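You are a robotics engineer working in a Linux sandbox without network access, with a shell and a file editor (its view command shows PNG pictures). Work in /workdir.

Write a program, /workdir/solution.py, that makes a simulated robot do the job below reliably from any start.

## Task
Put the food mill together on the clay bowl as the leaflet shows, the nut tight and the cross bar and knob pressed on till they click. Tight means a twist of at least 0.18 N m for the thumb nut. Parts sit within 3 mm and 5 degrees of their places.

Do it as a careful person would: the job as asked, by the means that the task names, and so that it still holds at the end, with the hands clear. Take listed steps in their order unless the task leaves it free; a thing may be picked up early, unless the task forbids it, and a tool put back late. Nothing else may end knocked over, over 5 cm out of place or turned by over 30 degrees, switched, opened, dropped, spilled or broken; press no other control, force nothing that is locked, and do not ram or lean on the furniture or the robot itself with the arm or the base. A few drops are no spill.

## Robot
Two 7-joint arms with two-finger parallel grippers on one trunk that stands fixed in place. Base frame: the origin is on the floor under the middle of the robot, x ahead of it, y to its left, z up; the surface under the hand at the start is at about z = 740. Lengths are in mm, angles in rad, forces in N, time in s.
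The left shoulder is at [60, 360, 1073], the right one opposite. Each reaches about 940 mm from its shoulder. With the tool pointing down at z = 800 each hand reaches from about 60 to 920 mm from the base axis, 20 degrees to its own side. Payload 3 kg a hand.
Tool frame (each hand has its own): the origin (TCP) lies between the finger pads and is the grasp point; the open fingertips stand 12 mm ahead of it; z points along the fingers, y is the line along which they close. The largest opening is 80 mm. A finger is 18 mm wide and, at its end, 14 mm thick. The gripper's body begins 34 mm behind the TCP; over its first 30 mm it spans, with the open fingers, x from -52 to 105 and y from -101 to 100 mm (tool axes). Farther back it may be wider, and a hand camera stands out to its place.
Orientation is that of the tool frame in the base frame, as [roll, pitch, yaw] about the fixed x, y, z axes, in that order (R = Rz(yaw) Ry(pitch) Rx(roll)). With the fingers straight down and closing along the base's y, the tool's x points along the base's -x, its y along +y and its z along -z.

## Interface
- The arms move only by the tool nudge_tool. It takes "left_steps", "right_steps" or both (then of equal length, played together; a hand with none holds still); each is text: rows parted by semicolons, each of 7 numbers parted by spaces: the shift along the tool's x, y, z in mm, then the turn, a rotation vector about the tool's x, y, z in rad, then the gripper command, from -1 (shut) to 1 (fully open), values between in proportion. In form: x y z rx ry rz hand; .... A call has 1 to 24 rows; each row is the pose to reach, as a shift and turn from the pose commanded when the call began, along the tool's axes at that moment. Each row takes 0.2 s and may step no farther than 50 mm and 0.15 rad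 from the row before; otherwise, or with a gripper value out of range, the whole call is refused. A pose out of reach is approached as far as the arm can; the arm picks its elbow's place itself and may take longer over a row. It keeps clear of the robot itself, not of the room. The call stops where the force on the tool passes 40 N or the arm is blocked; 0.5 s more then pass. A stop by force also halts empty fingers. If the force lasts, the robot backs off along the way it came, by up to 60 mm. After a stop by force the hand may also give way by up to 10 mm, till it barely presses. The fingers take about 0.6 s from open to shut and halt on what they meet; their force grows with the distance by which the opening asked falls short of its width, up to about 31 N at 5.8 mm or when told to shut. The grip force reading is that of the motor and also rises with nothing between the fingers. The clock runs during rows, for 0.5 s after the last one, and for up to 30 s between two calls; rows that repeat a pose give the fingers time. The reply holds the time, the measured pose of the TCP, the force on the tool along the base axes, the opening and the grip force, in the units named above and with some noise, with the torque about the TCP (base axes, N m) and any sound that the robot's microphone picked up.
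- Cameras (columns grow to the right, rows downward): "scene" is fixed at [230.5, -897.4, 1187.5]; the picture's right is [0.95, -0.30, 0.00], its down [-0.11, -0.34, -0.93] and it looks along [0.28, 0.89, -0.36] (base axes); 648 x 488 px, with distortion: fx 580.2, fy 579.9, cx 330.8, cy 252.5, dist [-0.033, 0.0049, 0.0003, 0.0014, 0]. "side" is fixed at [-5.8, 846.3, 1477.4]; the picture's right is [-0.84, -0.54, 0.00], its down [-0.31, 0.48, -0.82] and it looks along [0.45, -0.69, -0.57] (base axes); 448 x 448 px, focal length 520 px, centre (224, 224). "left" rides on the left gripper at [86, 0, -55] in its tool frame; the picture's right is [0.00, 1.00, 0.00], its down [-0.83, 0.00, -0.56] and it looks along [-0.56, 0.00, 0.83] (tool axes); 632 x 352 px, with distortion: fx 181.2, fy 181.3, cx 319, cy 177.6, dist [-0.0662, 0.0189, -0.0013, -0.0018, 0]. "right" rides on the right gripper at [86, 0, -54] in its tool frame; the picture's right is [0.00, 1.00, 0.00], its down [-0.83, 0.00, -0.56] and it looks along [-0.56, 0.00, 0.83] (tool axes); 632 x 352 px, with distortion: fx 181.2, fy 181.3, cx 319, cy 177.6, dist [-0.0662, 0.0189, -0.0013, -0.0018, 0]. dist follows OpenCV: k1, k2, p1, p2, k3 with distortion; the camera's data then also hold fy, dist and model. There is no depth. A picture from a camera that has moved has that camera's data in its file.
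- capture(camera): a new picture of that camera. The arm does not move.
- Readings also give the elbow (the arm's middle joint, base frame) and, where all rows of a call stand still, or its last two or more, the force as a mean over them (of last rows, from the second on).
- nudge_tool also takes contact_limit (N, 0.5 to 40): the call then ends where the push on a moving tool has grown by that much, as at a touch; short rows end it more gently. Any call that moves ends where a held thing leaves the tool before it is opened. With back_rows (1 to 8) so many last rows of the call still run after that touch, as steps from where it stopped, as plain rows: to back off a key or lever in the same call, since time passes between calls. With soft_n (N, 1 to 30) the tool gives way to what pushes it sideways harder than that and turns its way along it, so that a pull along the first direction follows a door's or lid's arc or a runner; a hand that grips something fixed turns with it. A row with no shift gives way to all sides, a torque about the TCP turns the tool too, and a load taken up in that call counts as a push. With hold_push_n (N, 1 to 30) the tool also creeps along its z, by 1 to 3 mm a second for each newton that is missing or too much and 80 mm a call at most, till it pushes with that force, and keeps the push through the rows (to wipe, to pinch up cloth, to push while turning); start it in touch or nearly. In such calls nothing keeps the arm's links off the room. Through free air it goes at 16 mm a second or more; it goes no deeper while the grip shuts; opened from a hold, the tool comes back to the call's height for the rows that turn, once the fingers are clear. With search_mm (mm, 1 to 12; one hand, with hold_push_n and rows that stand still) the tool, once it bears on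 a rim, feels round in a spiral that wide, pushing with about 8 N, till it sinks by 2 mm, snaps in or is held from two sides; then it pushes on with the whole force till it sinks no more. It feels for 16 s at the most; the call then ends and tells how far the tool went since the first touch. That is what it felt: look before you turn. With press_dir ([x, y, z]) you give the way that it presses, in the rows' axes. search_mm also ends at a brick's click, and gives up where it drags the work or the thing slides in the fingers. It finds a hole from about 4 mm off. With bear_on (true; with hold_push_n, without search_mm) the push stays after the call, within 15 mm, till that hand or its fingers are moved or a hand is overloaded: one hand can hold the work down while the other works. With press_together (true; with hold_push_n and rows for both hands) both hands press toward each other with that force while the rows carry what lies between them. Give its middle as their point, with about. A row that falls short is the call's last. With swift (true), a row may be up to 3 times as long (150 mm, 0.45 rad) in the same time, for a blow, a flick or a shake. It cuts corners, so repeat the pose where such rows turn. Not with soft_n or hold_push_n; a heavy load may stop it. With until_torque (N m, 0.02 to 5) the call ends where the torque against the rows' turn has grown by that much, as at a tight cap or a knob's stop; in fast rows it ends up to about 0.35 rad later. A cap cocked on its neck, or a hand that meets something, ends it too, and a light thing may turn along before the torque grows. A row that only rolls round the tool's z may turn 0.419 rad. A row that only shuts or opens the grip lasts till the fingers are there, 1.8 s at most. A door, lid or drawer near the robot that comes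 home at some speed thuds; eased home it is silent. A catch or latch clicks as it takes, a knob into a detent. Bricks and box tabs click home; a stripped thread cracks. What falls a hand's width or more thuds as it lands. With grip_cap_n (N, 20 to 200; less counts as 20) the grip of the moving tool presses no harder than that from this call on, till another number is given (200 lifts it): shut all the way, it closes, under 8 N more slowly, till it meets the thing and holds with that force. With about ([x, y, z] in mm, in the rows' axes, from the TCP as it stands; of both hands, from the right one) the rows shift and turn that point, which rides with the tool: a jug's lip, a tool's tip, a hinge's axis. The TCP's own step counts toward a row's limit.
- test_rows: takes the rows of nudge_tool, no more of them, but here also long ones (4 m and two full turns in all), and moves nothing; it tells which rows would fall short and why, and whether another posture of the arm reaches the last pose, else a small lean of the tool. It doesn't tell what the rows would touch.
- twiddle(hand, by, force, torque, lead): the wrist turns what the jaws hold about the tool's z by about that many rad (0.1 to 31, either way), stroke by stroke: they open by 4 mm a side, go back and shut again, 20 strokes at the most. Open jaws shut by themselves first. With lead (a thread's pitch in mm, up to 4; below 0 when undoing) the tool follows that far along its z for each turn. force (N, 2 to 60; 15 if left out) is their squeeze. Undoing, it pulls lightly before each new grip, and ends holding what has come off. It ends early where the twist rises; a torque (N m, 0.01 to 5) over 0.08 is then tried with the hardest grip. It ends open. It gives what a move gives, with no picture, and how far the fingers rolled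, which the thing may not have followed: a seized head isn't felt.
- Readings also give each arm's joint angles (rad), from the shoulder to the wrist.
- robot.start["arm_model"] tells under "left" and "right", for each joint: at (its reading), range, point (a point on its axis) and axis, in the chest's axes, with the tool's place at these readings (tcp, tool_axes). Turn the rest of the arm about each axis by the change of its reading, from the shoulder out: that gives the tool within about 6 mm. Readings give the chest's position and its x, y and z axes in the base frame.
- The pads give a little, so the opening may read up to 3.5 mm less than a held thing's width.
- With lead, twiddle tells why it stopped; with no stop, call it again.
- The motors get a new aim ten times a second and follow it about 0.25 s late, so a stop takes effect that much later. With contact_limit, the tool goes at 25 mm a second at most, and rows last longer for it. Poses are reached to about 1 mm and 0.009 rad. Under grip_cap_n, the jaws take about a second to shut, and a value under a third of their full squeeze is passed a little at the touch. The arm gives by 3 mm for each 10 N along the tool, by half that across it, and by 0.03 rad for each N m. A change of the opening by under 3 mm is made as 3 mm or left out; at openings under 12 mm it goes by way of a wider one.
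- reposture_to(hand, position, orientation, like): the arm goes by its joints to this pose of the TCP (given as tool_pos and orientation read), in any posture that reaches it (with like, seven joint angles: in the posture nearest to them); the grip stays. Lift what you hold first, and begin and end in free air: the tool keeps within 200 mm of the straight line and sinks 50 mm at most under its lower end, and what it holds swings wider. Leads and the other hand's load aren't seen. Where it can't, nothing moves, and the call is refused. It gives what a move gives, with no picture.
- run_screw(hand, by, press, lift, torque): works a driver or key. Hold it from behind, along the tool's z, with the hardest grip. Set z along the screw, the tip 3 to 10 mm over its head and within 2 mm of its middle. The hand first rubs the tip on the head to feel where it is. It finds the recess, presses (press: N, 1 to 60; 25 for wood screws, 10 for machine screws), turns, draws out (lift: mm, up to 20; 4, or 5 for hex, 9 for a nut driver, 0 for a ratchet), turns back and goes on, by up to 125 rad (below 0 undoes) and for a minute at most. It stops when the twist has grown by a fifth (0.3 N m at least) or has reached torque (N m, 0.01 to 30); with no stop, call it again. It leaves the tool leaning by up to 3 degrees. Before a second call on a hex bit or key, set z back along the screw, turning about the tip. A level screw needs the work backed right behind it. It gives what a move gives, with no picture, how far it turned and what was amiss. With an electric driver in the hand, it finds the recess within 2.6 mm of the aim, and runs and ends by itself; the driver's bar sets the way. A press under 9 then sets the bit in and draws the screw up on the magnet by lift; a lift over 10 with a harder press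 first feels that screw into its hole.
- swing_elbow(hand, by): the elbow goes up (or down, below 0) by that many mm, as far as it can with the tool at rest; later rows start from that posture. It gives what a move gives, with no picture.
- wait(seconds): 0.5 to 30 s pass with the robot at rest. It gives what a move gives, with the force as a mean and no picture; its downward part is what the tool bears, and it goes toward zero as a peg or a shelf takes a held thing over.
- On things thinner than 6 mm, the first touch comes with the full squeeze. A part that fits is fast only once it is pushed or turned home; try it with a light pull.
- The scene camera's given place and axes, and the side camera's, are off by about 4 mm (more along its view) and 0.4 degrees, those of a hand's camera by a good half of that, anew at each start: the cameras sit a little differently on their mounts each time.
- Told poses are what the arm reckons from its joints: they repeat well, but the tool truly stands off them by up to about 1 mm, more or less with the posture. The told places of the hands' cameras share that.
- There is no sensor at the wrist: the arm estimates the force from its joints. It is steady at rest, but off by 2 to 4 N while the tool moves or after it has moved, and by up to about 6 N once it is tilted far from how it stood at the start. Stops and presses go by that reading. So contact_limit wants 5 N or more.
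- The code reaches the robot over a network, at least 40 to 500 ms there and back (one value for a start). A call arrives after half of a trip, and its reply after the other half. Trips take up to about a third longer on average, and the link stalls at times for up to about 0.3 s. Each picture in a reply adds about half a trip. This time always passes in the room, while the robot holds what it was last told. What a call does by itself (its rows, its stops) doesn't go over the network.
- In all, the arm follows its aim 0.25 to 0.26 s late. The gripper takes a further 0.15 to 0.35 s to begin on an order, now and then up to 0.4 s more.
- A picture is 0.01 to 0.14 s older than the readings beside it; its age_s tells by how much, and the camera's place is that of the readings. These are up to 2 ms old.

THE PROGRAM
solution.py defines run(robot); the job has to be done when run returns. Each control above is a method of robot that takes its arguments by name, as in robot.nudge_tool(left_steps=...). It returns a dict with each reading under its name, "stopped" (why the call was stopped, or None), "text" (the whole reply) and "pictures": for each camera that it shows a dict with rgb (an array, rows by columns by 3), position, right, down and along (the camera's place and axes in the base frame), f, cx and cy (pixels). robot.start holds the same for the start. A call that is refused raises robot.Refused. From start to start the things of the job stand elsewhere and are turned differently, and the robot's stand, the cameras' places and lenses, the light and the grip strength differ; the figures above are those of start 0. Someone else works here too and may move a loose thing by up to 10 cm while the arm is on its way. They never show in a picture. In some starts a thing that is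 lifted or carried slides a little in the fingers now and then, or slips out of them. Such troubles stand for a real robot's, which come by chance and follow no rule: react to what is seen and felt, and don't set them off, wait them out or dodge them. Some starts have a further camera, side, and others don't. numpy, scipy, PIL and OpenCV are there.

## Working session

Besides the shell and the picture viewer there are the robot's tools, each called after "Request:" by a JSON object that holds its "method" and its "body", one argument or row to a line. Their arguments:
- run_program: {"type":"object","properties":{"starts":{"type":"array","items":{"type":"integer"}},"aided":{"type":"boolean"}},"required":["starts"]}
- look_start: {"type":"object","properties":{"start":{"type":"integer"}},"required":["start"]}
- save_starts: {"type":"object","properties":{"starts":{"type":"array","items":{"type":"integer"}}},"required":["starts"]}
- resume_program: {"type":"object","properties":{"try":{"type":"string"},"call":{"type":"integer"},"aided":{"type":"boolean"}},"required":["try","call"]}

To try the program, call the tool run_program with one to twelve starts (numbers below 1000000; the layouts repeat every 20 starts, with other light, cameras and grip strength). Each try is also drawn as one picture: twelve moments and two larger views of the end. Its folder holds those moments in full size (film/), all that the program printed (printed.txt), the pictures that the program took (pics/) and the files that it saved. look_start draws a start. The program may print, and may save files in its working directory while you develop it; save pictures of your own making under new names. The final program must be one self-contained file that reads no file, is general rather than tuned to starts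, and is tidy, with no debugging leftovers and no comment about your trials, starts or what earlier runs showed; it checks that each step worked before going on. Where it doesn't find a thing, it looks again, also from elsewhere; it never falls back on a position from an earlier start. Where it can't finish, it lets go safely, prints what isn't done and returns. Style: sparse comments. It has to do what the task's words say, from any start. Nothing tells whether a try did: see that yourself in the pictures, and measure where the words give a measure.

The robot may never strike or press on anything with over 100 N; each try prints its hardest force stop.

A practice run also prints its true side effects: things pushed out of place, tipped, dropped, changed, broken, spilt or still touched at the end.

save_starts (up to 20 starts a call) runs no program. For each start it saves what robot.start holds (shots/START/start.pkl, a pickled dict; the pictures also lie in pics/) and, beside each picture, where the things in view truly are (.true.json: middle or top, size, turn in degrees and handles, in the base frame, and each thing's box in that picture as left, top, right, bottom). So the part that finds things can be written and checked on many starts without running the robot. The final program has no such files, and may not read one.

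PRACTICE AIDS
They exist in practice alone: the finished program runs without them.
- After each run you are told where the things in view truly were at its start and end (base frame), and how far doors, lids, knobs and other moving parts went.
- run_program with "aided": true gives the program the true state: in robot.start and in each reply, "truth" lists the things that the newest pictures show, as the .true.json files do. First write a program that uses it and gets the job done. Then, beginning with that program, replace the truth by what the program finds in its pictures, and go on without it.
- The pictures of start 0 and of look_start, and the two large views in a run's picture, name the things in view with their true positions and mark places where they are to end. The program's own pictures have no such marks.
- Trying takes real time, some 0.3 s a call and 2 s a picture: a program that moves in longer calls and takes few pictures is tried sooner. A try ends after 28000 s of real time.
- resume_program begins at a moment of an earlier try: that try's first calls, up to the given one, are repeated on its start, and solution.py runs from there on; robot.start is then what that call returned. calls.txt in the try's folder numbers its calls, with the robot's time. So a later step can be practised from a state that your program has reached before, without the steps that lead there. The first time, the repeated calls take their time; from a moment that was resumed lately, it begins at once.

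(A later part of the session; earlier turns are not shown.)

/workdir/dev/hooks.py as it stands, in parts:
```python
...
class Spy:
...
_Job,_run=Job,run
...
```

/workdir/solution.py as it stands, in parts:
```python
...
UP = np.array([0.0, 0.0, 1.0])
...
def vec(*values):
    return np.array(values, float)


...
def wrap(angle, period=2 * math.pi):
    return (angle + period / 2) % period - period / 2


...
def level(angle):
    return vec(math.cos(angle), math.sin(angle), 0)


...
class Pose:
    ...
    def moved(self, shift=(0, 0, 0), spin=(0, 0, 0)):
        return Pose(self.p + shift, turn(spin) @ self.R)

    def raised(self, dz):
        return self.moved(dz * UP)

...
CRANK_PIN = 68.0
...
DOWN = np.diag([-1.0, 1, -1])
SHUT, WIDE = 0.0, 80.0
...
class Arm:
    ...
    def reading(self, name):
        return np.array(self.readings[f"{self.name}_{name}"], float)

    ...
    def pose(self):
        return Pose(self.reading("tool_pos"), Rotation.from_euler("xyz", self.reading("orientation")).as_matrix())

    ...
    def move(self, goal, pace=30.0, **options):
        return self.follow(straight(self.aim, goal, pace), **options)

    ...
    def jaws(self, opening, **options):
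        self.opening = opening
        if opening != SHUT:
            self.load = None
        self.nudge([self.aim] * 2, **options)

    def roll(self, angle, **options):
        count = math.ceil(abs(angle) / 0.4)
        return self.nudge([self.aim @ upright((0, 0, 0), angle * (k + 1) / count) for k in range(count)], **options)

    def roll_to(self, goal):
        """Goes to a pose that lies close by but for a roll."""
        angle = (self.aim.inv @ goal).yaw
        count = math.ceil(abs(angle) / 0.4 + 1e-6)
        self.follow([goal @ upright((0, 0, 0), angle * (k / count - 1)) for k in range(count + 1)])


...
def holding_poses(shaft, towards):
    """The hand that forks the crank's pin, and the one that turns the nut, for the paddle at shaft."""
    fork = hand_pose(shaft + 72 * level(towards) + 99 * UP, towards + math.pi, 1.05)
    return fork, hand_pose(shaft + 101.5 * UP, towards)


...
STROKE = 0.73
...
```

```bash
cd /workdir && cat src/e_arm.py && cat tmp/rel.py tmp/snug.py tmp/fin.py && cat dev/x1.py | head -80
```

```text
# ---------------------------------------------------------------- arms

DOWN = np.diag([-1.0, 1, -1])
SHUT, WIDE = 0.0, 80.0
UPPER_ARM, FOREARM = 326.6, 392.8


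class Trouble(Exception):
    """A step went wrong."""


class Slip(Trouble):
    """The held thing has left the fingers."""


class OutOfReach(Trouble):
    """The arm went as far as it could."""


def straight(start, end, pace):
    way, angle = start.apart(end)
    count = max(1, math.ceil(max(way / pace, angle / 0.11)))
    spin = rotvec(end.R @ start.R.T)
    return [start.moved((end.p - start.p) * k / count, spin * k / count) for k in range(1, count + 1)]


def backed(tool, way):
    return tool.moved(-way * tool.R[:, 2])


class Arm:
    def __init__(self, robot, name, readings):
        self.robot, self.name, self.readings = robot, name, readings
        self.side = 1 if name == "left" else -1
        self.shoulder = readings["chest position"] + vec(60, 360 * self.side, 0)
        self.rest = hand_pose((360, 540 * self.side, 1075), 0, -0.17)
        self.aim, self.opening, self.heard = self.pose, WIDE, ""
        self.load = self.lost = self.grip = self.held = None
        self.mount, self.bias, self.tint = MOUNT, np.zeros(3), np.zeros(2)

    def reading(self, name):
        return np.array(self.readings[f"{self.name}_{name}"], float)

    @property
    def pose(self):
        return Pose(self.reading("tool_pos"), Rotation.from_euler("xyz", self.reading("orientation")).as_matrix())

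    @property
    def gap(self):
        return float(self.reading("finger_gap"))

    @property
    def parked(self):
        return self.pose.apart(self.rest)[0] < 20

    def shot(self):
        picture = self.robot.capture(camera=self.name)["pictures"][self.name]
        return picture, self.pose, self.gap

    def view(self, picture, _, gap):
        return View(picture, (camera_pose(picture) @ MOUNT.inv).moved(-self.bias), self.mount, gap, self.tint)

    def look(self):
        return self.view(*self.shot())

    def calibrate(self, shots):
        self.bias = np.median([(camera_pose(picture) @ MOUNT.inv).p - tool.p for picture, tool, _ in shots], 0)
        tints = np.vstack([chroma(picture["rgb"])[:222:3, ::3].reshape(-1, 2) for picture, _, _ in shots])
        self.tint = np.median(tints[tints[:, 0] < np.percentile(tints[:, 0], 15) + 0.05], 0)
        self.mount = calibrate([self.view(*shot) for shot in shots])

    def skeleton(self, tool):
        """The elbow and the wrist for this pose, and by roughly how many mm it lies within the arm's reach."""
        along = tool.R[:, 2]
        out = level(heading(tool.p - 207 * along - self.shoulder))
        ahead = unit(np.cross(along, np.cross(UP, out)))
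        wrist = tool.p - 207 * along - 88 * ahead
        span = norm(wrist - self.shoulder)
        fold = math.acos(np.clip((span ** 2 + FOREARM ** 2 - UPPER_ARM ** 2) / (2 * span * FOREARM), -1, 1))
        dip = fold - math.asin((wrist - self.shoulder)[2] / span)
        elbow = wrist - FOREARM * (math.cos(dip) * out - math.sin(dip) * UP)
        bend = math.atan2(-along[2], along @ out) - dip + 0.21
        roll = math.atan2(tool.R[:, 0] @ np.cross(along, ahead), -tool.R[:, 0] @ ahead)
        ease = min(UPPER_ARM + FOREARM - 8 - span, span - 250, 150 * (bend + 0.3), 150 * (2.6 - bend),
                   150 * (2.75 - abs(wrap(roll + 0.785 * self.side))))
        return elbow, wrist, ease

    def polar(self, tool):
        out, yaw, middle = tool.p - self.shoulder, Pose(R=tool.R @ DOWN).yaw, -0.785 * self.side
        lean = rotvec(turn(-yaw * UP) @ tool.R @ DOWN)
        return vec(norm(out[:2]), heading(out), out[2], middle + wrap(yaw - heading(out) - middle), *lean)

    def swing(self, start, end, pace=40.0):
        """Poses on a way round the shoulder that keeps the wrist within its range."""
        a, b = self.polar(start), self.polar(end)
        count = max(1, math.ceil(start.apart(end)[0] / pace))
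        while True:
            poses = [Pose(self.shoulder + v[0] * level(v[1]) + v[2] * UP, turn((v[1] + v[3]) * UP) @ turn(v[4:]) @ DOWN)
                     for v in np.linspace(a, b, count + 1)]
            excess = max(max(way / pace, angle * 330 / pace) for way, angle in map(Pose.apart, poses, poses[1:]))
            if excess <= 1:
                return poses[1:]
            count = math.ceil(count * excess)

    def rows(self, poses):
        rows, last = [], np.zeros(3)
        for step in (self.aim.inv @ pose for pose in poses):
            spin = rotvec(step.R)
            last = min(spin, spin - 2 * math.pi * unit(spin), key=lambda s: norm(s - last))
            rows.append(" ".join(f"{v:.4f}" for v in (*step.p, *last, self.opening / 40 - 1)))
        return {f"{self.name}_steps": "; ".join(rows)}

    def reaches(self, *stations):
        poses = [pose for a, b in zip((self.aim, *stations), stations) for pose in self.swing(a, b, 260)]
        try:
            return "short" not in self.robot.test_rows(**self.rows(poses))["text"]
        except self.robot.Refused:
            return False

    def nudge(self, poses, **options):
        try:
            reply = self.robot.nudge_tool(**self.rows(poses), **options)
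        except self.robot.Refused as refusal:
            raise Trouble(f"a move was refused: {refusal}") from None
        self.readings.update(reply)
        self.heard += " ".join(line for line in reply["text"].splitlines() if "heard" in line)
        line, self.aim = unit(poses[-1].p - poses[0].p), poses[-1]
        if "row's line" in reply["text"]:
            self.aim = self.aim.moved(line * (line @ (self.pose.p - self.aim.p)))
        elif reply["stopped"] or "now the measured" in reply["text"]:
            self.aim = self.pose
        log_call(self, poses, options, reply)  # dev
        if self.load and ("left the tool" in reply["text"] or self.gap < max(self.grip.width - 5, 1)):
            self.load, self.lost = None, self.load
            raise Slip(f"the {self.lost.kind.name} slipped out of the fingers")
        return reply["stopped"]

    def follow(self, poses, **options):
        """Plays the poses, and tells whether a limit given in the options ended the move."""
        count = math.ceil(len(poses) / 24)
        for k in range(count):
            batch = poses[len(poses) * k // count:len(poses) * (k + 1) // count]
            stopped = self.nudge(batch, **options)
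            if stopped and options:
                return True
            if stopped:
                raise Trouble(f"the {self.name} arm was stopped on its way")
            way, angle = self.pose.apart(batch[-1])
            if not options and (way > 6 or angle > 0.035):
                self.aim = self.pose
                raise OutOfReach(f"the {self.name} arm did not reach its aim")
        return False

    def move(self, goal, pace=30.0, **options):
        return self.follow(straight(self.aim, goal, pace), **options)

    def feel(self, goal, way, pace, limit):
        """Goes onto the goal along that direction unless it meets something. Tells how far short it ends."""
        start = goal.moved(way * (way @ (self.aim.p - goal.p)))
        self.follow(straight(start, goal, pace), contact_limit=limit)
        return float(way @ (goal.p - self.pose.p))

    def trust(self, share):
        """Corrects the aim by the readings; only in free air."""
        self.aim = self.aim.moved(share * (self.pose.p - self.aim.p), share * rotvec(self.pose.R @ self.aim.R.T))

    def settle(self, goal, pace=30.0):
        """The arm leaves out very small steps, so each correction comes by way of a larger one."""
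        for _ in range(3):
            self.follow(straight(self.aim, goal.moved(3 * UP, 0.024 * UP), pace) + [goal])
            miss, angle = self.pose.p - goal.p, self.pose.apart(goal)[1]
            self.trust(0.75)
            if norm(miss * (1, 1, 0.4)) < 0.5 and angle < 0.004:
                break

    def jaws(self, opening, **options):
        self.opening = opening
        if opening != SHUT:
            self.load = None
        self.nudge([self.aim] * 2, **options)

    def roll(self, angle, **options):
        count = math.ceil(abs(angle) / 0.4)
        return self.nudge([self.aim @ upright((0, 0, 0), angle * (k + 1) / count) for k in range(count)], **options)

    def roll_to(self, goal):
        """Goes to a pose that lies close by but for a roll."""
        angle = (self.aim.inv @ goal).yaw
        count = math.ceil(abs(angle) / 0.4 + 1e-6)
        self.follow([goal @ upright((0, 0, 0), angle * (k / count - 1)) for k in range(count + 1)])
import pickle,sys
for run in sys.argv[1:]:
    try: L=pickle.load(open(run+'/log.pkl','rb'))
    except Exception as e: continue
    o=[]
    for e in L:
        if e['tag']=='pic':
            T={t['name']:t for t in e['truth'] or []}
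            if 'crank arm' in T and 'mill paddle' in T and 866<T['crank arm']['foot_top_z'][0]<873:
                n=T.get('thumb nut',{}).get('foot_top_z',[0])[0]
                s='%d(n%d)'%((T['crank arm']['yaw']-T['mill paddle']['yaw']+45)%90-45,n)
                if s not in o[-1:]: o.append(s)
    print(run,' '.join(o))
import sys,re
for r in sys.argv[1:]:
    L=open(r+'/log.txt').read().split('\n'); gaps=[]; on=False; out=[]; mills=[]
    for l in L:
        if 'until_torque' in l: gaps.append(re.search(r'gap ([\d.]+)',l)[1])
        if ' mill hopper' in l and 'TRUE' in l: last=re.search(r'TRUE\((\S+ \S+) \S+ (\S+)',l)
        if 'inspect nut' in l: mills.append(last[1]+' '+last[2])
        m=re.search(r'stroke (\d+) \[(.*)\] ([\d.]+)',l)
        if m:
            t=list(map(float,m[2].split())); on=on or max(t)>.15
            if on: out.append(f'   {m[1]}{"p" if float(m[3])<9 else " "} '+' '.join(f'{a:.2f}/{g[1:]}' for a,g in zip(t,gaps)))
            gaps=[]
    print(r,' -> '.join(mills)); print('\n'.join(out))
import pickle,sys,glob
for run in sys.argv[1:]:
    try: L=pickle.load(open(run+'/log.pkl','rb'))
    except Exception as e: print(run,e); continue
    T={}
    for e in L:
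        if e['tag']=='pic':
            for t in e['truth'] or []: T[t['name']]=t
    print(run,' | '.join(f"{n.split()[-1]} {t['centre'][0]:.0f},{t['centre'][1]:.0f} z{t['foot_top_z'][0]} y{t['yaw']} t{t['tilt']}" for n,t in T.items() if 'leaf' not in n and 'board' not in n))
print(T['thumb nut'])
def run(robot):
    job=JOB[0]=Job(Spy(robot)); T,H=job.arms
    T.opening,H.opening=33,13
    shaft=vec(550.7,130.0,797.8); towards=math.radians(-90.4)+0.05
    wrench=holding_poses(shaft,towards)[1].raised(-1.5)
    F=open('x.txt','w')
    def tr(tag):
        r=robot.capture(camera='left'); t={x['name'].split()[-1]:x for x in r['truth']}
        print(tag,'yaw %.0f'%math.degrees(Pose(R=T.pose.R@DOWN).yaw),'tw %.2f'%bearing(),'Tz %.2f'%T.reading('ft_torque')[2],'gap %.1f'%T.gap,'TF',T.reading('force'),'HF',H.reading('force'),'Hx %.1f'%H.pose.p[0],'pad',t['paddle']['yaw'],'nut-pad %.0f'%wrap(t['nut']['yaw']-t['paddle']['yaw'],360),'z',t['nut']['foot_top_z'][0],T.heard,file=F,flush=True)
    def bearing(): return H.reading("force") @ level(towards - math.pi / 2) * CRANK_PIN / 1000
    for stroke,cap in enumerate((20,20,20,20,20,20,26,200,200)):
        T.jaws(SHUT,grip_cap_n=cap); tr('shut %d'%cap)
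        n=2 if stroke<1 else 8
        for k in range(n):
            T.roll(1.46/n,until_torque=1.5); tr(f's{stroke}')
            if stroke==2 and k in(3,6): T.nudge([T.aim]*15); tr('wait')
        T.jaws(33); tr('open')
        T.roll_to(wrench.moved(spin=STROKE*UP))
```

```bash
cd /workdir && sed -n 283,295p src/h_job.py && cat src/f_plan.py
```

```text
            return True
        support, held = measure_hold(arm.load.kind, arm.held, views)
        if support > 0.33:
            arm.held = held
        return support > 0.33 and held.apart(arm.grip.pose.inv)[1] < 0.13

    def let_go(self, arm, pose):
        self.scene.poses[arm.load.kind] = pose
        arm.jaws(arm.grip.opening)
        arm.move(backed(arm.aim, 45), 12)

    def set_down(self, arm, goal):
        pose = arm.load.release(arm.grip, goal)


# ---------------------------------------------------------------- grips and clearance

LEANS = (0, 0.2, -0.2, 0.45, -0.45, 0.6, -0.6, 0.72, -0.72)


class Grip:
    """The hand's pose in a thing's frame. A relay grip only serves to bring the thing from one posture on the table
    to another.

    Where the hand has no room, it lets go by drop above the seat, or with the thing aslant on the table.
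    """

    def __init__(self, pose, width, bother, relay=None, drop=0.0, aslant=0.0, play=13):
        self.pose, self.width, self.bother, self.drop, self.aslant = pose, width, bother, drop, aslant
        self.final, (self.takes, self.leaves) = relay is None, relay or (STANDING, STANDING)
        self.opening = max(width, 11) + play


class Part:
    """A thing's grips, and its seat in its base's frame.

    It may first touch at lead above the seat, has gone in at leeway, and is tried at so many taps round its aim.
    """

    def __init__(self, kind, grips, base, seat, lead, leeway, taps=16, clicks=False):
        self.kind, self.grips, self.base, self.seat = kind, grips, base, upright(seat)
        self.lead, self.leeway, self.taps, self.clicks = lead, leeway, taps, clicks

    def release(self, grip, goal):
        """The part's pose at the moment when it is let go."""
        if not on_table(goal):
            return goal.raised(grip.drop)
        hand = goal.R @ grip.pose.R
        pose = goal.moved(spin=-grip.aslant * np.sign(hand[2, 0]) * hand[:, 1])
        return pose.raised(TABLE - self.kind.lowest(pose))


def on_table(pose):
    return pose.p[2] < TABLE + 45


def round_yaws():
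    return np.linspace(0, 2 * math.pi, ROUND, endpoint=False)


def lean_bother(pitch):
    return 8 * pitch ** 2 + 2 * abs(pitch)


def stem_grips(width, z, drop=0.0, drop_per_lean=0.0):
    grips = []
    for yaw, pitch in itertools.product(round_yaws(), LEANS):
        fall = drop + drop_per_lean * abs(pitch)
        relay = None if fall < 40 else (STANDING, STANDING)
        grips.append(Grip(hand_pose((0, 0, z + 2 * abs(pitch)), yaw, pitch), width, lean_bother(pitch), relay, fall))
    return grips


def tipping_grips(kind, posture, width, aslant, places):
    """Slanting grips that turn a fallen thing into the next better posture."""
    return [Grip(backed(hand_pose((0, 0, z), heading(kind.rests[LYING].R[2]) + flip, pitch), back), width, 0,
                 (posture, posture - 1), aslant=aslant) for flip in (0, math.pi) for z, back, pitch in places]


def lying_grips(kind, width, z):
    """Grips from above, across the thing or end to end, that get it out of a corner."""
    rest, length, grips = kind.rests[LYING], 2 * kind.middle[2], []
    holds = [(rest((0, 0, z)), 0, width)] + [(rest(kind.middle), math.pi / 2, length)] * (kind in (SPRING, KNOB))
    for (place, skew, span), flip, pitch, (lift, play) in itertools.product(holds, (0, math.pi), LEANS, ((0, 13), (4, 7))):
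        hand = hand_pose((*place[:2], TABLE + 13.5 + lift + 6 * abs(pitch)), heading(rest.R[:, 2]) + skew + flip, pitch)
        grips.append(Grip(rest.inv @ hand, span, lean_bother(pitch) + skew + lift / 2, (LYING, LYING), play=play))
    return grips


def flat_grips(width, places):
    return [Grip(hand_pose((x, 0, z + 6 * abs(pitch)), yaw, pitch), width, bother + lean_bother(pitch))
            for x, z, bother in places for yaw in (0, math.pi) for pitch in LEANS]


def crank_grips():
    by_pin = [Grip(hand_pose((CRANK_PIN, 0, 22 + 2 * abs(pitch)), side * math.pi / 2 + skew, pitch), 8,
                   2 + 2 * abs(pitch) + abs(skew), (STANDING, STANDING))
              for side in (-1, 1) for skew in (0, -0.3, 0.3) for pitch in LEANS]
    return by_pin + flat_grips(18, [(26, 13.5, 0), (36, 13.5, 0.2), (46, 13.5, 0.6), (30, 15.5, 1)])


def wall_grips():
    return [Grip(hand_pose(78.2 * level(a) + 57 * UP, a + side * math.pi / 2, 0, side * WALL_LEAN), 3.8, abs(math.cos(a)))
            for a in np.radians([*range(30, 151, 15), 210, 225, 240, 300, 315, 330]) for side in (-1, 1)]


def paddle_grips():
    return (stem_grips(12, 64) + lying_grips(PADDLE, 12, 70)
            + tipping_grips(PADDLE, LYING, 12, 0.45, [(70, 4, -1.45), (70, 4, 1.3)]))


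def spring_grips():
    return (stem_grips(19.4, 22, 20, 30) + lying_grips(SPRING, 19.4, 18)
            + tipping_grips(SPRING, LYING, 19.4, 0.2, [(20, 6, -1.1), (24, 6, -1.2), (24, 8, 0.8)]))


def nut_grips():
    return (stem_grips(25.4, 14) + lying_grips(NUT, 25.4, 9.5)
            + tipping_grips(NUT, LYING, 25.4, 0.3, [(14, 4, -1.1), (14, 5, 0.8)])
            + tipping_grips(NUT, INVERTED, 25.4, 0.3, [(-1, 0, -2.67), (-2, 0, 2.37)]))


def knob_grips():
    return (stem_grips(31, 28) + lying_grips(KNOB, 31, 28)
            + tipping_grips(KNOB, LYING, 31, 0, [(28, 3, -0.95), (28, 3, 0.6)])
            + tipping_grips(KNOB, INVERTED, 23.5, 0.5, [(5, 0, -2.6), (5, 0, 2.35)]))


PARTS = {part.kind: part for part in (
    Part(HOPPER, wall_grips(), BOWL, (0, 0, 51), 16, 8, taps=1),
    Part(SIEVE, stem_grips(12, 17.5, 18, 120), HOPPER, (0, 0, 3), 24, 22, taps=1),
    Part(PADDLE, paddle_grips(), SIEVE, (0, 0, 3), 20, 6),
    Part(SPRING, spring_grips(), PADDLE, (0, 0, 28), 66, 24, taps=7),
    Part(BAR, flat_grips(24, [(0, 8.5, 0), (0, 13, 1), (22, 13, 3), (-22, 13, 3)]), HOPPER, (0, 0, 70), 30, 4,
         clicks=True),
    Part(CRANK, crank_grips(), PADDLE, (0, 0, 74), 20, 3.5),
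    Part(NUT, nut_grips(), PADDLE, (0, 0, 88), 6, 2.2),
    Part(KNOB, knob_grips(), CRANK, (CRANK_PIN, 0, 8), 20, 9, clicks=True))}
MILL_BY_BAR = Part(BAR, flat_grips(24, [(-55, 13.5, 0), (55, 13.5, 0)]), HOPPER, (0, 0, 70), 0, 0)


def box_gap(points, low, high):
    return math.sqrt((np.maximum(np.maximum(low - points, points - high), 0) ** 2).sum(1).min(initial=1e6))


def clearance(arm, tool, opening, cloud):
    """How far the fingertips, and the rest of the hand and the forearm, stay from the cloud and the table."""
    half = opening / 2
    boxes = np.array([((-9.5, half, -6), (9.5, half + 14, 10)), ((-10.5, half + 7, -34), (10.5, half + 27, -9)),
                      ((-26, 0, -100), (26, 102, -34)), ((-52, 0, -85), (-26, 25, -42)),
                      ((26, 0, -105), (80, 8, -66)), ((-50, 0, -250), (70, 90, -102))])
    elbow, wrist, _ = arm.skeleton(tool)
    balls = [(tool((93, 0, -66)), 20)] + [(wrist + way * unit(elbow - wrist), 66) for way in (0, 90, 180)]
    points = tool.inv(cloud)
    points = points[(np.abs(points[:, :2]) < 150).all(1) & (points[:, 2] < 60)]
    points[:, 1] = np.abs(points[:, 1])
    up = tool.R[2] * (1, -np.sign(tool.R[2, 1]), 1)
    gaps = [min(box_gap(points, *span), tool.p[2] + (span * up).min(0).sum() - TABLE) for span in boxes]
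    for centre, radius in balls:
        near = cloud[cloud[:, 2] > centre[2] - radius - 50]
        gaps.append(min(box_gap(near, centre, centre), centre[2] - TABLE) - radius)
    return min(gaps[:2]), min(gaps[2:])


def strain(arm, tool, opening, cloud):
    """How awkward the pose is: infinite where it is out of reach or too close to anything."""
    ease = min(arm.skeleton(pose)[2] for pose in (tool, tool.raised(70)))
    if ease < 0 or tool.R[2, 2] > -0.3:
        return math.inf
    tips, body = np.min([clearance(arm, pose, opening, cloud) for pose in (tool, backed(tool, 45))], 0)
    if tips < 1 or body < 4:
        return math.inf
    return 25 / (ease + 8) + 2 / min(tips, 5) + 15 / min(body, 40) + (1 + tool.R[2, 2])


def holding_poses(shaft, towards):
    """The hand that forks the crank's pin, and the one that turns the nut, for the paddle at shaft."""
    fork = hand_pose(shaft + 72 * level(towards) + 99 * UP, towards + math.pi, 1.05)
    return fork, hand_pose(shaft + 101.5 * UP, towards)
```

```bash
cd /workdir && python3 tmp/rel.py runs/03[123]_* && python3 tmp/snug.py runs/033_* && cat dev/hooks.py && cat dev/build.py
```

```text
runs/031_start0 0(n740) 0(n923) 0(n915) 1(n885) 7(n879) 8(n879)
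runs/031_start16 0(n740) 0(n923) 0(n915) 0(n885) 7(n879) 6(n879)
runs/031_start26 0(n740) 0(n735) 0(n765) 0(n735) 0(n770) 0(n740)
runs/031_start33 1(n740) 1(n922) 1(n915) 1(n885) 2(n879) 1(n879)
runs/031_start35 0(n740) 0(n923) 0(n924) 0(n916) 0(n885) 7(n879)
runs/032_start26 0(n740) 0(n920) 0(n919) 0(n911) -1(n885) 7(n879)
runs/032_start42 1(n740) 1(n923) 1(n915) 1(n885) 8(n879)
runs/032_start46 0(n740) 0(n923) 0(n915) 1(n885) 5(n879) 6(n879) 5(n879)
runs/032_start47 0(n740) 0(n923) 0(n915) 0(n885) 8(n879) 7(n879)
runs/032_start57 0(n740) 0(n922) 0(n923) 0(n915) -1(n885) 7(n879) 8(n879)
runs/033_start42 1(n740) 1(n924) 1(n916) 1(n885) 6(n879)
runs/033_start44 0(n740) 0(n923) 0(n924) 0(n916) 1(n885) 7(n879) 8(n879)
runs/033_start49 0(n740) 0(n924) 0(n916) 1(n885) 5(n879)
runs/033_start55 1(n740) 1(n924) 1(n916) 0(n885) 6(n879)
runs/033_start57 1(n740) 1(n922) 1(n914) 1(n885) 7(n879)
runs/033_start42 532.5 32.7 y89 -> 530.5 35.7 y89
   25p 0.08/3.8 0.21/5.2
   26  0.07/5.2 0.08/5.2 0.10/5.2 0.13/5.2 0.12/5.2 0.18/5.2 0.20/5.2 0.24/5.2
   27  0.01/4.5 0.19/3.4 0.22/3.4 0.27/3.4 0.30/3.4
   28  0.18/3.4 0.45/3.8
   29  -0.00/3.4 0.31/3.4
runs/033_start44 690.9 176.3 y-106 -> 694.6 173.6 y-107
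   27p 0.18/5.2
   28  0.01/3.5 0.07/3.5 0.07/3.5 0.13/3.5 0.15/3.5 0.15/3.5 0.20/3.5 0.20/3.5
   29  0.15/4.1 0.18/4.1 0.19/4.1 0.27/4.1 0.27/4.1 0.31/4.1
   30  0.25/3.5 0.55/3.5
   31  -0.03/3.5 0.47/3.5
runs/033_start49 532.5 156.0 y-90 -> 534.5 154.3 y-91
   27p 0.13/4.8 0.16/5.2
   28  0.07/3.3 0.09/3.3 0.09/3.3 0.15/3.3 0.13/3.3 0.17/3.3 0.18/3.3 0.23/3.3
   29  0.27/4.1 0.28/4.1 0.31/4.1
   30  0.12/4.6 0.11/3.3 0.49/3.5
   31  0.12/4.6 0.15/3.5 0.62/3.5
runs/033_start55 572.9 41.0 y105 -> 569.8 44.7 y104
   26p 0.19/5.0
   27  0.12/4.6 0.13/4.6 0.16/4.6 0.19/4.6 0.19/4.6 0.22/4.6 0.23/4.6 0.27/4.6
   28  0.12/5.0 0.19/5.0 0.19/5.0 0.17/5.0 -0.07/3.4 0.20/3.4 0.39/4.2
   29  -0.06/3.4 0.42/3.4
   30  0.02/3.4 0.23/3.4 0.32/4.2
runs/033_start57 589.5 162.0 y-90 -> 590.5 160.0 y-90
   26p 0.23/4.6
   27  0.05/4.6 0.07/4.6 0.09/4.6 0.14/4.6 0.13/4.6 0.19/4.6 0.20/4.6 0.22/4.6
   28  0.25/5.1 0.26/5.1 0.30/5.1
   29  0.22/3.3 0.51/3.5
   30  -0.02/3.3 -0.02/3.3
   31  0.06/4.2 0.32/3.3
   32  0.05/4.2 0.34/3.3
   33  0.08/4.2 0.38/3.3
import pickle,time
LOG=[]; OUT=open('log.txt','w'); JOB=[None]; TRUTH={}; NCALL=[0]
NAMES={'clay bowl':'bowl','mill hopper':'hopper','sieve disc':'sieve','mill paddle':'paddle','mill spring':'spring','cross bar':'bar','crank arm':'crank','thumb nut':'nut','crank knob':'knob','instruction leaflet':'leaflet','wide drying board':'board'}
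def fmt(x):
    if isinstance(x,Pose):
        z=x.R[:,2]*np.sign(x.R[2,2]); yaw=x.yaw if x.R[2,2]>0 else Pose(R=x.R@DOWN).yaw
        return '(%.1f %.1f %.1f y%.1f t%.1f,%.1f)'%(*x.p,math.degrees(yaw),math.degrees(z[0]),math.degrees(z[1]))
    if isinstance(x,Kind): return x.name
    if isinstance(x,(float,np.floating)): return '%.2f'%x
    if isinstance(x,(tuple,list,np.ndarray)): return '['+' '.join(fmt(v) for v in x)+']'
    return str(x)
def true_of(kind):
    t=TRUTH.get(kind.name)
    if not t: return ''
    c=np.array(t['centre'],float); y=math.radians(t['yaw']); m={'hopper':(0,-42.5),'crank':(33.7,0)}.get(kind.name,(0,0)); c[:2]-=turn(y*UP)[:2,:2]@m
    return ' TRUE(%.1f %.1f %.0f y%.0f t%s)'%(c[0],c[1],t['foot_top_z'][0],t['yaw'],t['tilt'])
def note(*a):
    t=JOB[0].arms[0].readings['time_s']; k=[x for x in a if isinstance(x,Kind)]
    print('%6.1f #%d'%(t,NCALL[0]),*map(fmt,a),true_of(k[0]) if k and a[0] not in('hold','options','relays') else '',file=OUT,flush=True)
    LOG.append(dict(tag='note',n=NCALL[0],a=plain(a)))
def plain(x): return (x.p,x.R) if isinstance(x,Pose) else x.name if isinstance(x,(Kind,Arm)) else [plain(v) for v in x] if isinstance(x,(list,tuple)) else x
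def log_call(arm,poses,options,reply):
    ex=[l[:200] for l in reply['text'].split('\n') if not l.startswith(('left_','right_','chest','time_s','left joints','right joints'))]
    w,a=arm.pose.apart(poses[-1])
    print('      . %6.1f #%d %s n%d %s err %.1f %.3f gap %.1f F%s %s %s'%(reply['time_s'],NCALL[0],arm.name[0],len(poses),fmt(arm.pose),w,a,arm.gap,reply[arm.name+'_force'],options or '',ex or ''),file=OUT,flush=True)
class Spy:
    def __init__(s,r): s._r=r; s.start=r.start; s.Refused=r.Refused
    def __getattr__(s,n):
        f=getattr(s._r,n)
        def g(**k):
            NCALL[0]+=1; r=f(**k)
            if n=='capture':
                for t in r.get('truth') or []: TRUTH[NAMES[t['name']]]=t
                a=[a for a in JOB[0].arms if a.name==k['camera']]
                if a: a=a[0]; LOG.append(dict(tag='pic',n=NCALL[0],cam=a.name,pic=r['pictures'][a.name],p=a.pose.p,R=a.pose.R,gap=a.gap,truth=r.get('truth'),load=a.load and a.load.kind.name,held=a.load and (a.held.p,a.held.R)))
            return r
        return g
_Job,_run=Job,run
def Job(robot):
    JOB[0]=_Job(robot); return JOB[0]
def run(robot):
    t0=time.process_time()
    try: _run(Spy(robot))
    finally:
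        pickle.dump(LOG+[dict(tag='cal',arms={a.name:(a.mount.p,a.bias,a.tint) for a in JOB[0].arms})],open('log.pkl','wb')); print('cpu %.0f'%(time.process_time()-t0))
import sys,glob,re
files=sorted(glob.glob('/workdir/src/*.py'))
mode=sys.argv[1]
s=''.join(open(f).read() for f in files)
if mode=='final':
    s=''.join(l for l in s.splitlines(True) if not l.rstrip().endswith('# dev'))
else:
    for f in sys.argv[2:]: s+='\n\n'+open(f).read()
open('/workdir/solution.py','w').write(s); compile(s,'s','exec'); print(len(s.splitlines()),'lines')
```

```bash
cd /workdir && grep -n 'stroke\|seat nut\|inspect' runs/033_start42/log.txt | tail -42 && awk '/stroke 22/,/stroke 26/' runs/033_start42/log.txt | cut -c1-210
```

```text
75: 199.6 #75 inspect hopper 0.65 1.28 (532.5 32.2 790.9 y90.0 t0.0,0.0) (532.6 32.2 791.4 y89.3 t0.2,-0.0)  TRUE(533.5 32.0 791 y90 t0)
108: 251.7 #108 inspect sieve 0.68 0.68 (533.6 31.4 794.8 y119.3 t0.0,0.0) (534.3 31.1 795.1 y119.3 t-0.8,0.5)  TRUE(534.0 32.0 794 y-65 t0)
139: 297.7 #139 inspect paddle 0.59 0.61 (533.6 30.8 798.0 y-90.7 t0.0,0.0) (532.5 29.8 797.4 y-91.4 t0.2,0.0)  TRUE(533.0 31.0 797 y-91 t0)
196: 382.1 #197 inspect spring 0.48 0.78 (533.5 31.4 825.2 y89.3 t0.0,0.0) (533.7 30.2 826.1 y89.3 t2.1,1.1)  TRUE(533.0 31.0 825 y-6 t0)
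290: 489.5 #272 inspect bar 0.62 1.44 (532.9 32.5 861.5 y89.9 t0.0,0.0) (532.7 33.3 861.2 y89.4 t-0.6,-0.1)  TRUE(533.0 33.0 861 y-91 t0)
325: 545.4 #306 inspect crank 0.59 0.84 (533.7 31.1 871.6 y88.6 t0.0,0.0) (534.0 30.5 872.4 y88.6 t0.3,1.5)  TRUE(533.4 32.3 869 y89 t1)
344: 573.9 #325 seat nut (533.6 31.3 885.4 y88.7 t0.0,0.0) (533.7 30.8 899.9 y103.7 t0.1,-0.8)  TRUE(533.0 31.0 916 y-133 t0)
356: 585.9 #336 inspect nut 0.81 1.57 (533.5 31.1 885.5 y88.8 t0.0,0.0) (533.3 31.4 885.2 y88.8 t-0.3,-0.3)  TRUE(533.0 32.0 885 y-137 t0)
372: 620.0 #352 stroke 1 [0.02 0.02] 13.30 
378: 627.7 #357 stroke 2 [0.00 0.01] 13.30 
384: 634.7 #362 stroke 3 [0.03 0.03] 13.30 
390: 641.3 #367 stroke 4 [0.01 0.03] 13.30 
396: 647.8 #372 stroke 5 [-0.01 -0.02] 13.30 
402: 654.0 #377 stroke 6 [0.01 0.03] 13.30 
408: 660.2 #382 stroke 7 [0.03 0.01] 13.30 
414: 666.6 #387 stroke 8 [0.02 0.03] 13.30 
420: 673.0 #392 stroke 9 [0.03 0.03] 13.30 
429: 682.2 #400 stroke 10 [0.01 -0.05] 6.80 
437: 690.4 #407 stroke 11 [-0.00 -0.02] 6.80 
445: 699.0 #414 stroke 12 [-0.09 -0.05] 6.80 
453: 707.5 #421 stroke 13 [0.02 0.01] 6.80 
461: 715.6 #428 stroke 14 [0.01 -0.05] 6.80 
469: 724.1 #435 stroke 15 [-0.04 -0.02] 6.80 
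477: 732.0 #442 stroke 16 [0.02 -0.02] 6.80 
485: 740.1 #449 stroke 17 [0.04 0.02] 6.80 
493: 748.0 #456 stroke 18 [0.02 -0.05] 6.80 
501: 755.8 #463 stroke 19 [-0.01 -0.03] 6.80 
509: 763.4 #470 stroke 20 [-0.02 -0.04] 6.80 
517: 771.2 #477 stroke 21 [-0.06 -0.03] 6.80 
525: 779.1 #484 stroke 22 [0.03 -0.02] 6.80 
533: 787.0 #491 stroke 23 [0.01 -0.01] 6.80 
541: 795.1 #498 stroke 24 [-0.02 0.00] 6.80 
549: 803.2 #505 stroke 25 [0.08 0.21] 6.80 
563: 816.5 #518 stroke 26 [0.07 0.08 0.10 0.13 0.12 0.18 0.20 0.24] 13.00 
573: 826.2 #527 stroke 27 [0.01 0.19 0.22 0.27 0.30] 13.00 
580: 834.1 #533 stroke 28 [0.18 0.45] 13.00 
587: 841.6 #539 stroke 29 [-0.00 0.31] 13.00 
598: 867.6 #550 inspect nut 0.81 1.70 (529.2 34.7 879.7 y88.8 t0.0,0.0) (529.1 36.2 879.2 y88.8 t-1.4,0.2)  TRUE(530.0 37.0 879 y94 t0)
634: 921.2 #584 inspect knob 0.65 1.36 (535.0 102.5 879.5 y178.7 t0.0,0.0) (534.6 104.0 880.4 y178.7 t-0.2,0.1)  TRUE(534.0 105.0 879 y77 t0)
 779.1 #484 stroke 22 [0.03 -0.02] 6.80 
      .  780.8 #485 r n5 (534.1 31.3 897.6 y132.1 t0.1,0.2) err 0.6 0.006 gap 32.8 F[1.7, 1.4, 0.0]  
      .  782.2 #486 r n2 (533.8 31.2 897.7 y132.2 t0.0,0.1) err 0.4 0.003 gap 23.8 F[2.0, 1.9, -0.1] {'grip_cap_n': 20} 
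      .  783.0 #487 r n1 (533.9 33.0 897.8 y132.1 t0.0,0.3) err 2.0 0.006 gap 23.8 F[0.9, -5.3, 1.6]  
      .  783.9 #488 r n2 (534.1 33.1 897.7 y90.0 t0.3,0.2) err 2.0 0.011 gap 23.8 F[-2.0, -2.8, 0.9] {'until_torque': 0.6} 
      .  784.9 #489 r n2 (533.7 33.5 897.5 y48.4 t0.3,0.0) err 1.5 0.008 gap 23.8 F[-1.5, -2.6, -0.2] {'until_torque': 0.6} 
      .  785.6 #490 r n1 (533.6 31.7 897.4 y48.6 t0.2,-0.2) err 0.7 0.006 gap 23.8 F[-1.0, 2.4, 0.5]  
      .  787.0 #491 r n2 (533.9 31.5 897.5 y48.6 t-0.2,0.1) err 0.6 0.005 gap 32.8 F[-0.1, 2.1, 0.5]  
 787.0 #491 stroke 23 [0.01 -0.01] 6.80 
      .  788.5 #492 r n5 (533.5 31.1 898.0 y132.3 t-0.2,0.2) err 0.5 0.004 gap 32.8 F[0.3, 1.7, 0.2]  
      .  790.3 #493 r n2 (533.6 31.4 898.2 y132.3 t-0.2,0.2) err 0.8 0.004 gap 23.8 F[1.5, 0.6, 2.7] {'grip_cap_n': 20} 
      .  791.1 #494 r n1 (534.2 33.0 898.3 y132.2 t-0.1,0.4) err 2.2 0.008 gap 23.8 F[1.3, -6.4, 2.1]  
      .  792.0 #495 r n2 (534.1 33.1 898.1 y90.4 t0.2,0.1) err 2.1 0.005 gap 23.8 F[-1.2, -5.2, 0.6] {'until_torque': 0.6} 
      .  793.0 #496 r n2 (533.7 33.7 898.1 y48.6 t0.3,0.2) err 1.4 0.006 gap 23.8 F[0.3, -5.2, 1.0] {'until_torque': 0.6} 
      .  793.7 #497 r n1 (533.6 31.8 898.0 y48.4 t0.3,-0.0) err 1.0 0.007 gap 23.8 F[-1.3, 0.8, -0.8]  
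      .  795.1 #498 r n2 (534.4 31.3 898.2 y48.3 t0.3,0.0) err 1.2 0.009 gap 32.8 F[0.5, 0.6, -1.6]  
 795.1 #498 stroke 24 [-0.02 0.00] 6.80 
      .  796.6 #499 r n5 (533.9 31.0 897.9 y132.5 t-0.0,0.2) err 0.5 0.004 gap 32.8 F[-0.7, 0.4, -1.5]  
      .  798.2 #500 r n2 (534.0 31.1 898.0 y132.0 t-0.1,0.2) err 0.7 0.008 gap 24.1 F[-0.3, 0.6, -2.5] {'grip_cap_n': 20} 
      .  799.0 #501 r n1 (534.2 33.3 897.9 y131.9 t-0.0,0.4) err 1.9 0.010 gap 23.8 F[-1.7, -4.3, -1.4]  
      .  799.9 #502 r n2 (534.0 33.4 897.7 y90.2 t0.1,0.3) err 1.7 0.007 gap 23.8 F[-1.9, -5.9, 1.0] {'until_torque': 0.6} 
      .  800.9 #503 r n2 (533.3 35.3 897.6 y48.6 t0.2,0.1) err 0.4 0.004 gap 25.2 F[-2.7, 0.7, -1.1] {'until_torque': 0.6} 
      .  801.6 #504 r n1 (533.0 33.4 897.3 y48.8 t0.1,0.1) err 2.5 0.003 gap 24.8 F[-1.2, 6.9, -1.9]  
      .  803.2 #505 r n2 (533.0 33.5 897.3 y48.9 t0.0,0.2) err 2.6 0.005 gap 33.1 F[0.6, 2.2, -1.9]  
 803.2 #505 stroke 25 [0.08 0.21] 6.80 
      .  804.6 #506 l n2 (533.0 102.6 896.5 y-89.2 t-0.6,49.8) err 0.4 0.006 gap 13.0 F[0.4, -0.5, 2.0] {'grip_cap_n': 20} 
      .  805.5 #507 r n2 (533.0 33.5 897.3 y48.9 t0.0,0.2) err 2.6 0.005 gap 33.1 F[0.6, 2.2, -1.8]  
      .  807.1 #508 r n5 (534.4 30.9 898.2 y132.3 t-0.0,0.1) err 1.1 0.003 gap 33.1 F[0.9, 0.9, -0.4]  
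      .  808.4 #509 r n2 (534.4 30.9 898.1 y132.1 t-0.0,0.1) err 1.0 0.005 gap 25.2 F[0.9, 1.5, -0.7] {'grip_cap_n': 200} 
      .  809.2 #510 r n1 (533.9 31.0 898.1 y121.7 t-0.0,-0.0) err 0.7 0.004 gap 25.2 F[-0.3, 0.9, -1.8] {'until_torque': 0.6} 
      .  810.0 #511 r n1 (533.3 30.8 898.2 y111.1 t-0.0,-0.0) err 0.8 0.005 gap 25.2 F[-0.6, 0.6, -1.3] {'until_torque': 0.6} 
      .  810.7 #512 r n1 (533.2 31.2 898.2 y100.7 t0.1,0.0) err 0.8 0.005 gap 25.2 F[-2.0, 0.9, -2.7] {'until_torque': 0.6} 
      .  811.5 #513 r n1 (533.2 31.0 898.2 y90.2 t0.2,-0.1) err 0.8 0.007 gap 25.2 F[-2.6, 1.6, 1.0] {'until_torque': 0.6} 
      .  812.4 #514 r n1 (532.8 31.1 898.1 y80.1 t-0.1,0.0) err 1.0 0.002 gap 25.2 F[-2.4, 1.0, -0.7] {'until_torque': 0.6} 
      .  813.1 #515 r n1 (532.9 31.1 898.1 y69.7 t0.2,-0.1) err 0.9 0.004 gap 25.2 F[-3.9, 2.1, -0.6] {'until_torque': 0.6} 
      .  813.9 #516 r n1 (532.5 31.4 898.1 y59.1 t0.3,-0.2) err 1.3 0.006 gap 25.2 F[-2.2, -1.3, -0.7] {'until_torque': 0.6} 
      .  814.6 #517 r n1 (532.4 31.7 898.1 y48.9 t0.3,-0.2) err 1.5 0.007 gap 25.2 F[-4.5, 1.8, -0.7] {'until_torque': 0.6} 
      .  816.5 #518 r n2 (532.1 31.8 898.0 y49.0 t0.2,-0.0) err 1.8 0.007 gap 28.1 F[1.1, 1.1, -1.5]  
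 816.5 #518 stroke 26 [0.07 0.08 0.10 0.13 0.12 0.18 0.20 0.24] 13.00 
```

```bash
cd /workdir && cp solution.py tmp/solution_dev033.py && cat > dev/x2.py <<'EOF'
def run(robot):
    job=JOB[0]=_Job(Spy(robot)); H,T=job.arms
    T.opening,H.opening=33,SHUT
    shaft=vec(533.5,31.1,797.8); towards=math.radians(90.3)
    wrench=holding_poses(shaft,towards)[1].raised(-1.5); out=level(towards)
    F=open('x.txt','w')
    def tr(tag):
        r=robot.capture(camera='right'); t={x['name'].split()[-1]:x for x in r['truth']}
        print(tag,'yaw %.0f'%math.degrees(Pose(R=T.pose.R@DOWN).yaw),'tw %.2f'%bearing(),'gap %.1f'%T.gap,'TF',T.reading('force'),'HF',H.reading('force'),'Hy %.1f Ty %.1f'%(H.pose.p[1],T.pose.p[1]),'rel %d'%wrap(t['arm']['yaw']-t['paddle']['yaw'],90),'crank',t['arm']['yaw'],t['arm']['tilt'],t['arm']['foot_top_z'],'nut-pad %.0f'%wrap(t['nut']['yaw']-t['paddle']['yaw'],360),'z',t['nut']['foot_top_z'][0],t['nut']['centre'][:2],T.heard,file=F,flush=True)
    def bearing(): return H.reading("force") @ level(towards - math.pi / 2) * CRANK_PIN / 1000
    tr('start')
    for stroke,(cap,push) in enumerate(((20,4),(20,6),(20,6),(20,6),(20,6),(200,6))):
        T.roll_to(wrench.moved(spin=STROKE*UP))
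        T.jaws(SHUT,grip_cap_n=cap); tr('shut %d'%cap)
        T.move(T.aim.moved(push*out)); tr('push')
        n=2 if stroke<2 else 4
        for k in range(n):
            T.roll(1.46/n,until_torque=1.5); tr(f's{stroke+23}')
        T.move(T.aim.moved(-push*out))
        T.jaws(33); tr('open')
EOF
python3 dev/build.py dev dev/hooks.py dev/x2.py
```

```text
1886 lines
```

Request:
{"method": "resume_program", "body": {
  "try": "runs/033_start42",
  "call": 484,
  "aided": true
}}

```text
start 42: the program ran to its end; ended at 841 s after 89 calls; force stops 0; side effects: fm crank is still touched; picture: runs/034_start42/film.png
truly, at the start (base frame, mm): clay bowl middle [533.0, 32.0, 781.0], turned -88.0 degrees; mill hopper middle [698.0, 329.0, 780.0], turned -163.0 degrees; sieve disc middle [342.0, 299.0, 750.0], turned 175.0 degrees; mill paddle middle [348.0, 7.0, 786.0], turned 25.0 degrees; mill spring middle [420.0, -395.0, 757.0], turned -95.0 degrees; crank arm middle [676.0, -19.0, 753.0], turned 95.0 degrees; cross bar middle [437.0, -202.0, 759.0], turned -88.0 degrees; thumb nut middle [537.0, -308.0, 747.0], turned 138.0 degrees; crank knob middle [326.0, -454.0, 759.0], turned -103.0 degrees; wide drying board middle [398.0, -223.0, 748.0], turned -88.0 degrees; instruction leaflet middle [747.0, -328.0, 873.0], turned -100.0 degrees
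truly, at the end (base frame, mm): clay bowl middle [533.0, 32.0, 781.0], turned -88.0 degrees; mill hopper middle [574.0, 33.0, 832.0], turned 91.0 degrees; sieve disc middle [531.0, 32.0, 805.0], turned -64.0 degrees; mill paddle middle [532.0, 33.0, 844.0], turned -95.0 degrees; mill spring middle [532.0, 33.0, 843.0], turned -13.0 degrees; crank arm middle [532.0, 67.0, 884.0], turned 89.0 degrees; cross bar middle [532.0, 32.0, 865.0], turned -89.0 degrees; thumb nut middle [532.0, 34.0, 887.0], turned -159.0 degrees; crank knob middle [326.0, -454.0, 759.0], turned -103.0 degrees; wide drying board middle [398.0, -223.0, 748.0], turned -88.0 degrees; instruction leaflet middle [747.0, -328.0, 873.0], turned -100.0 degrees
```

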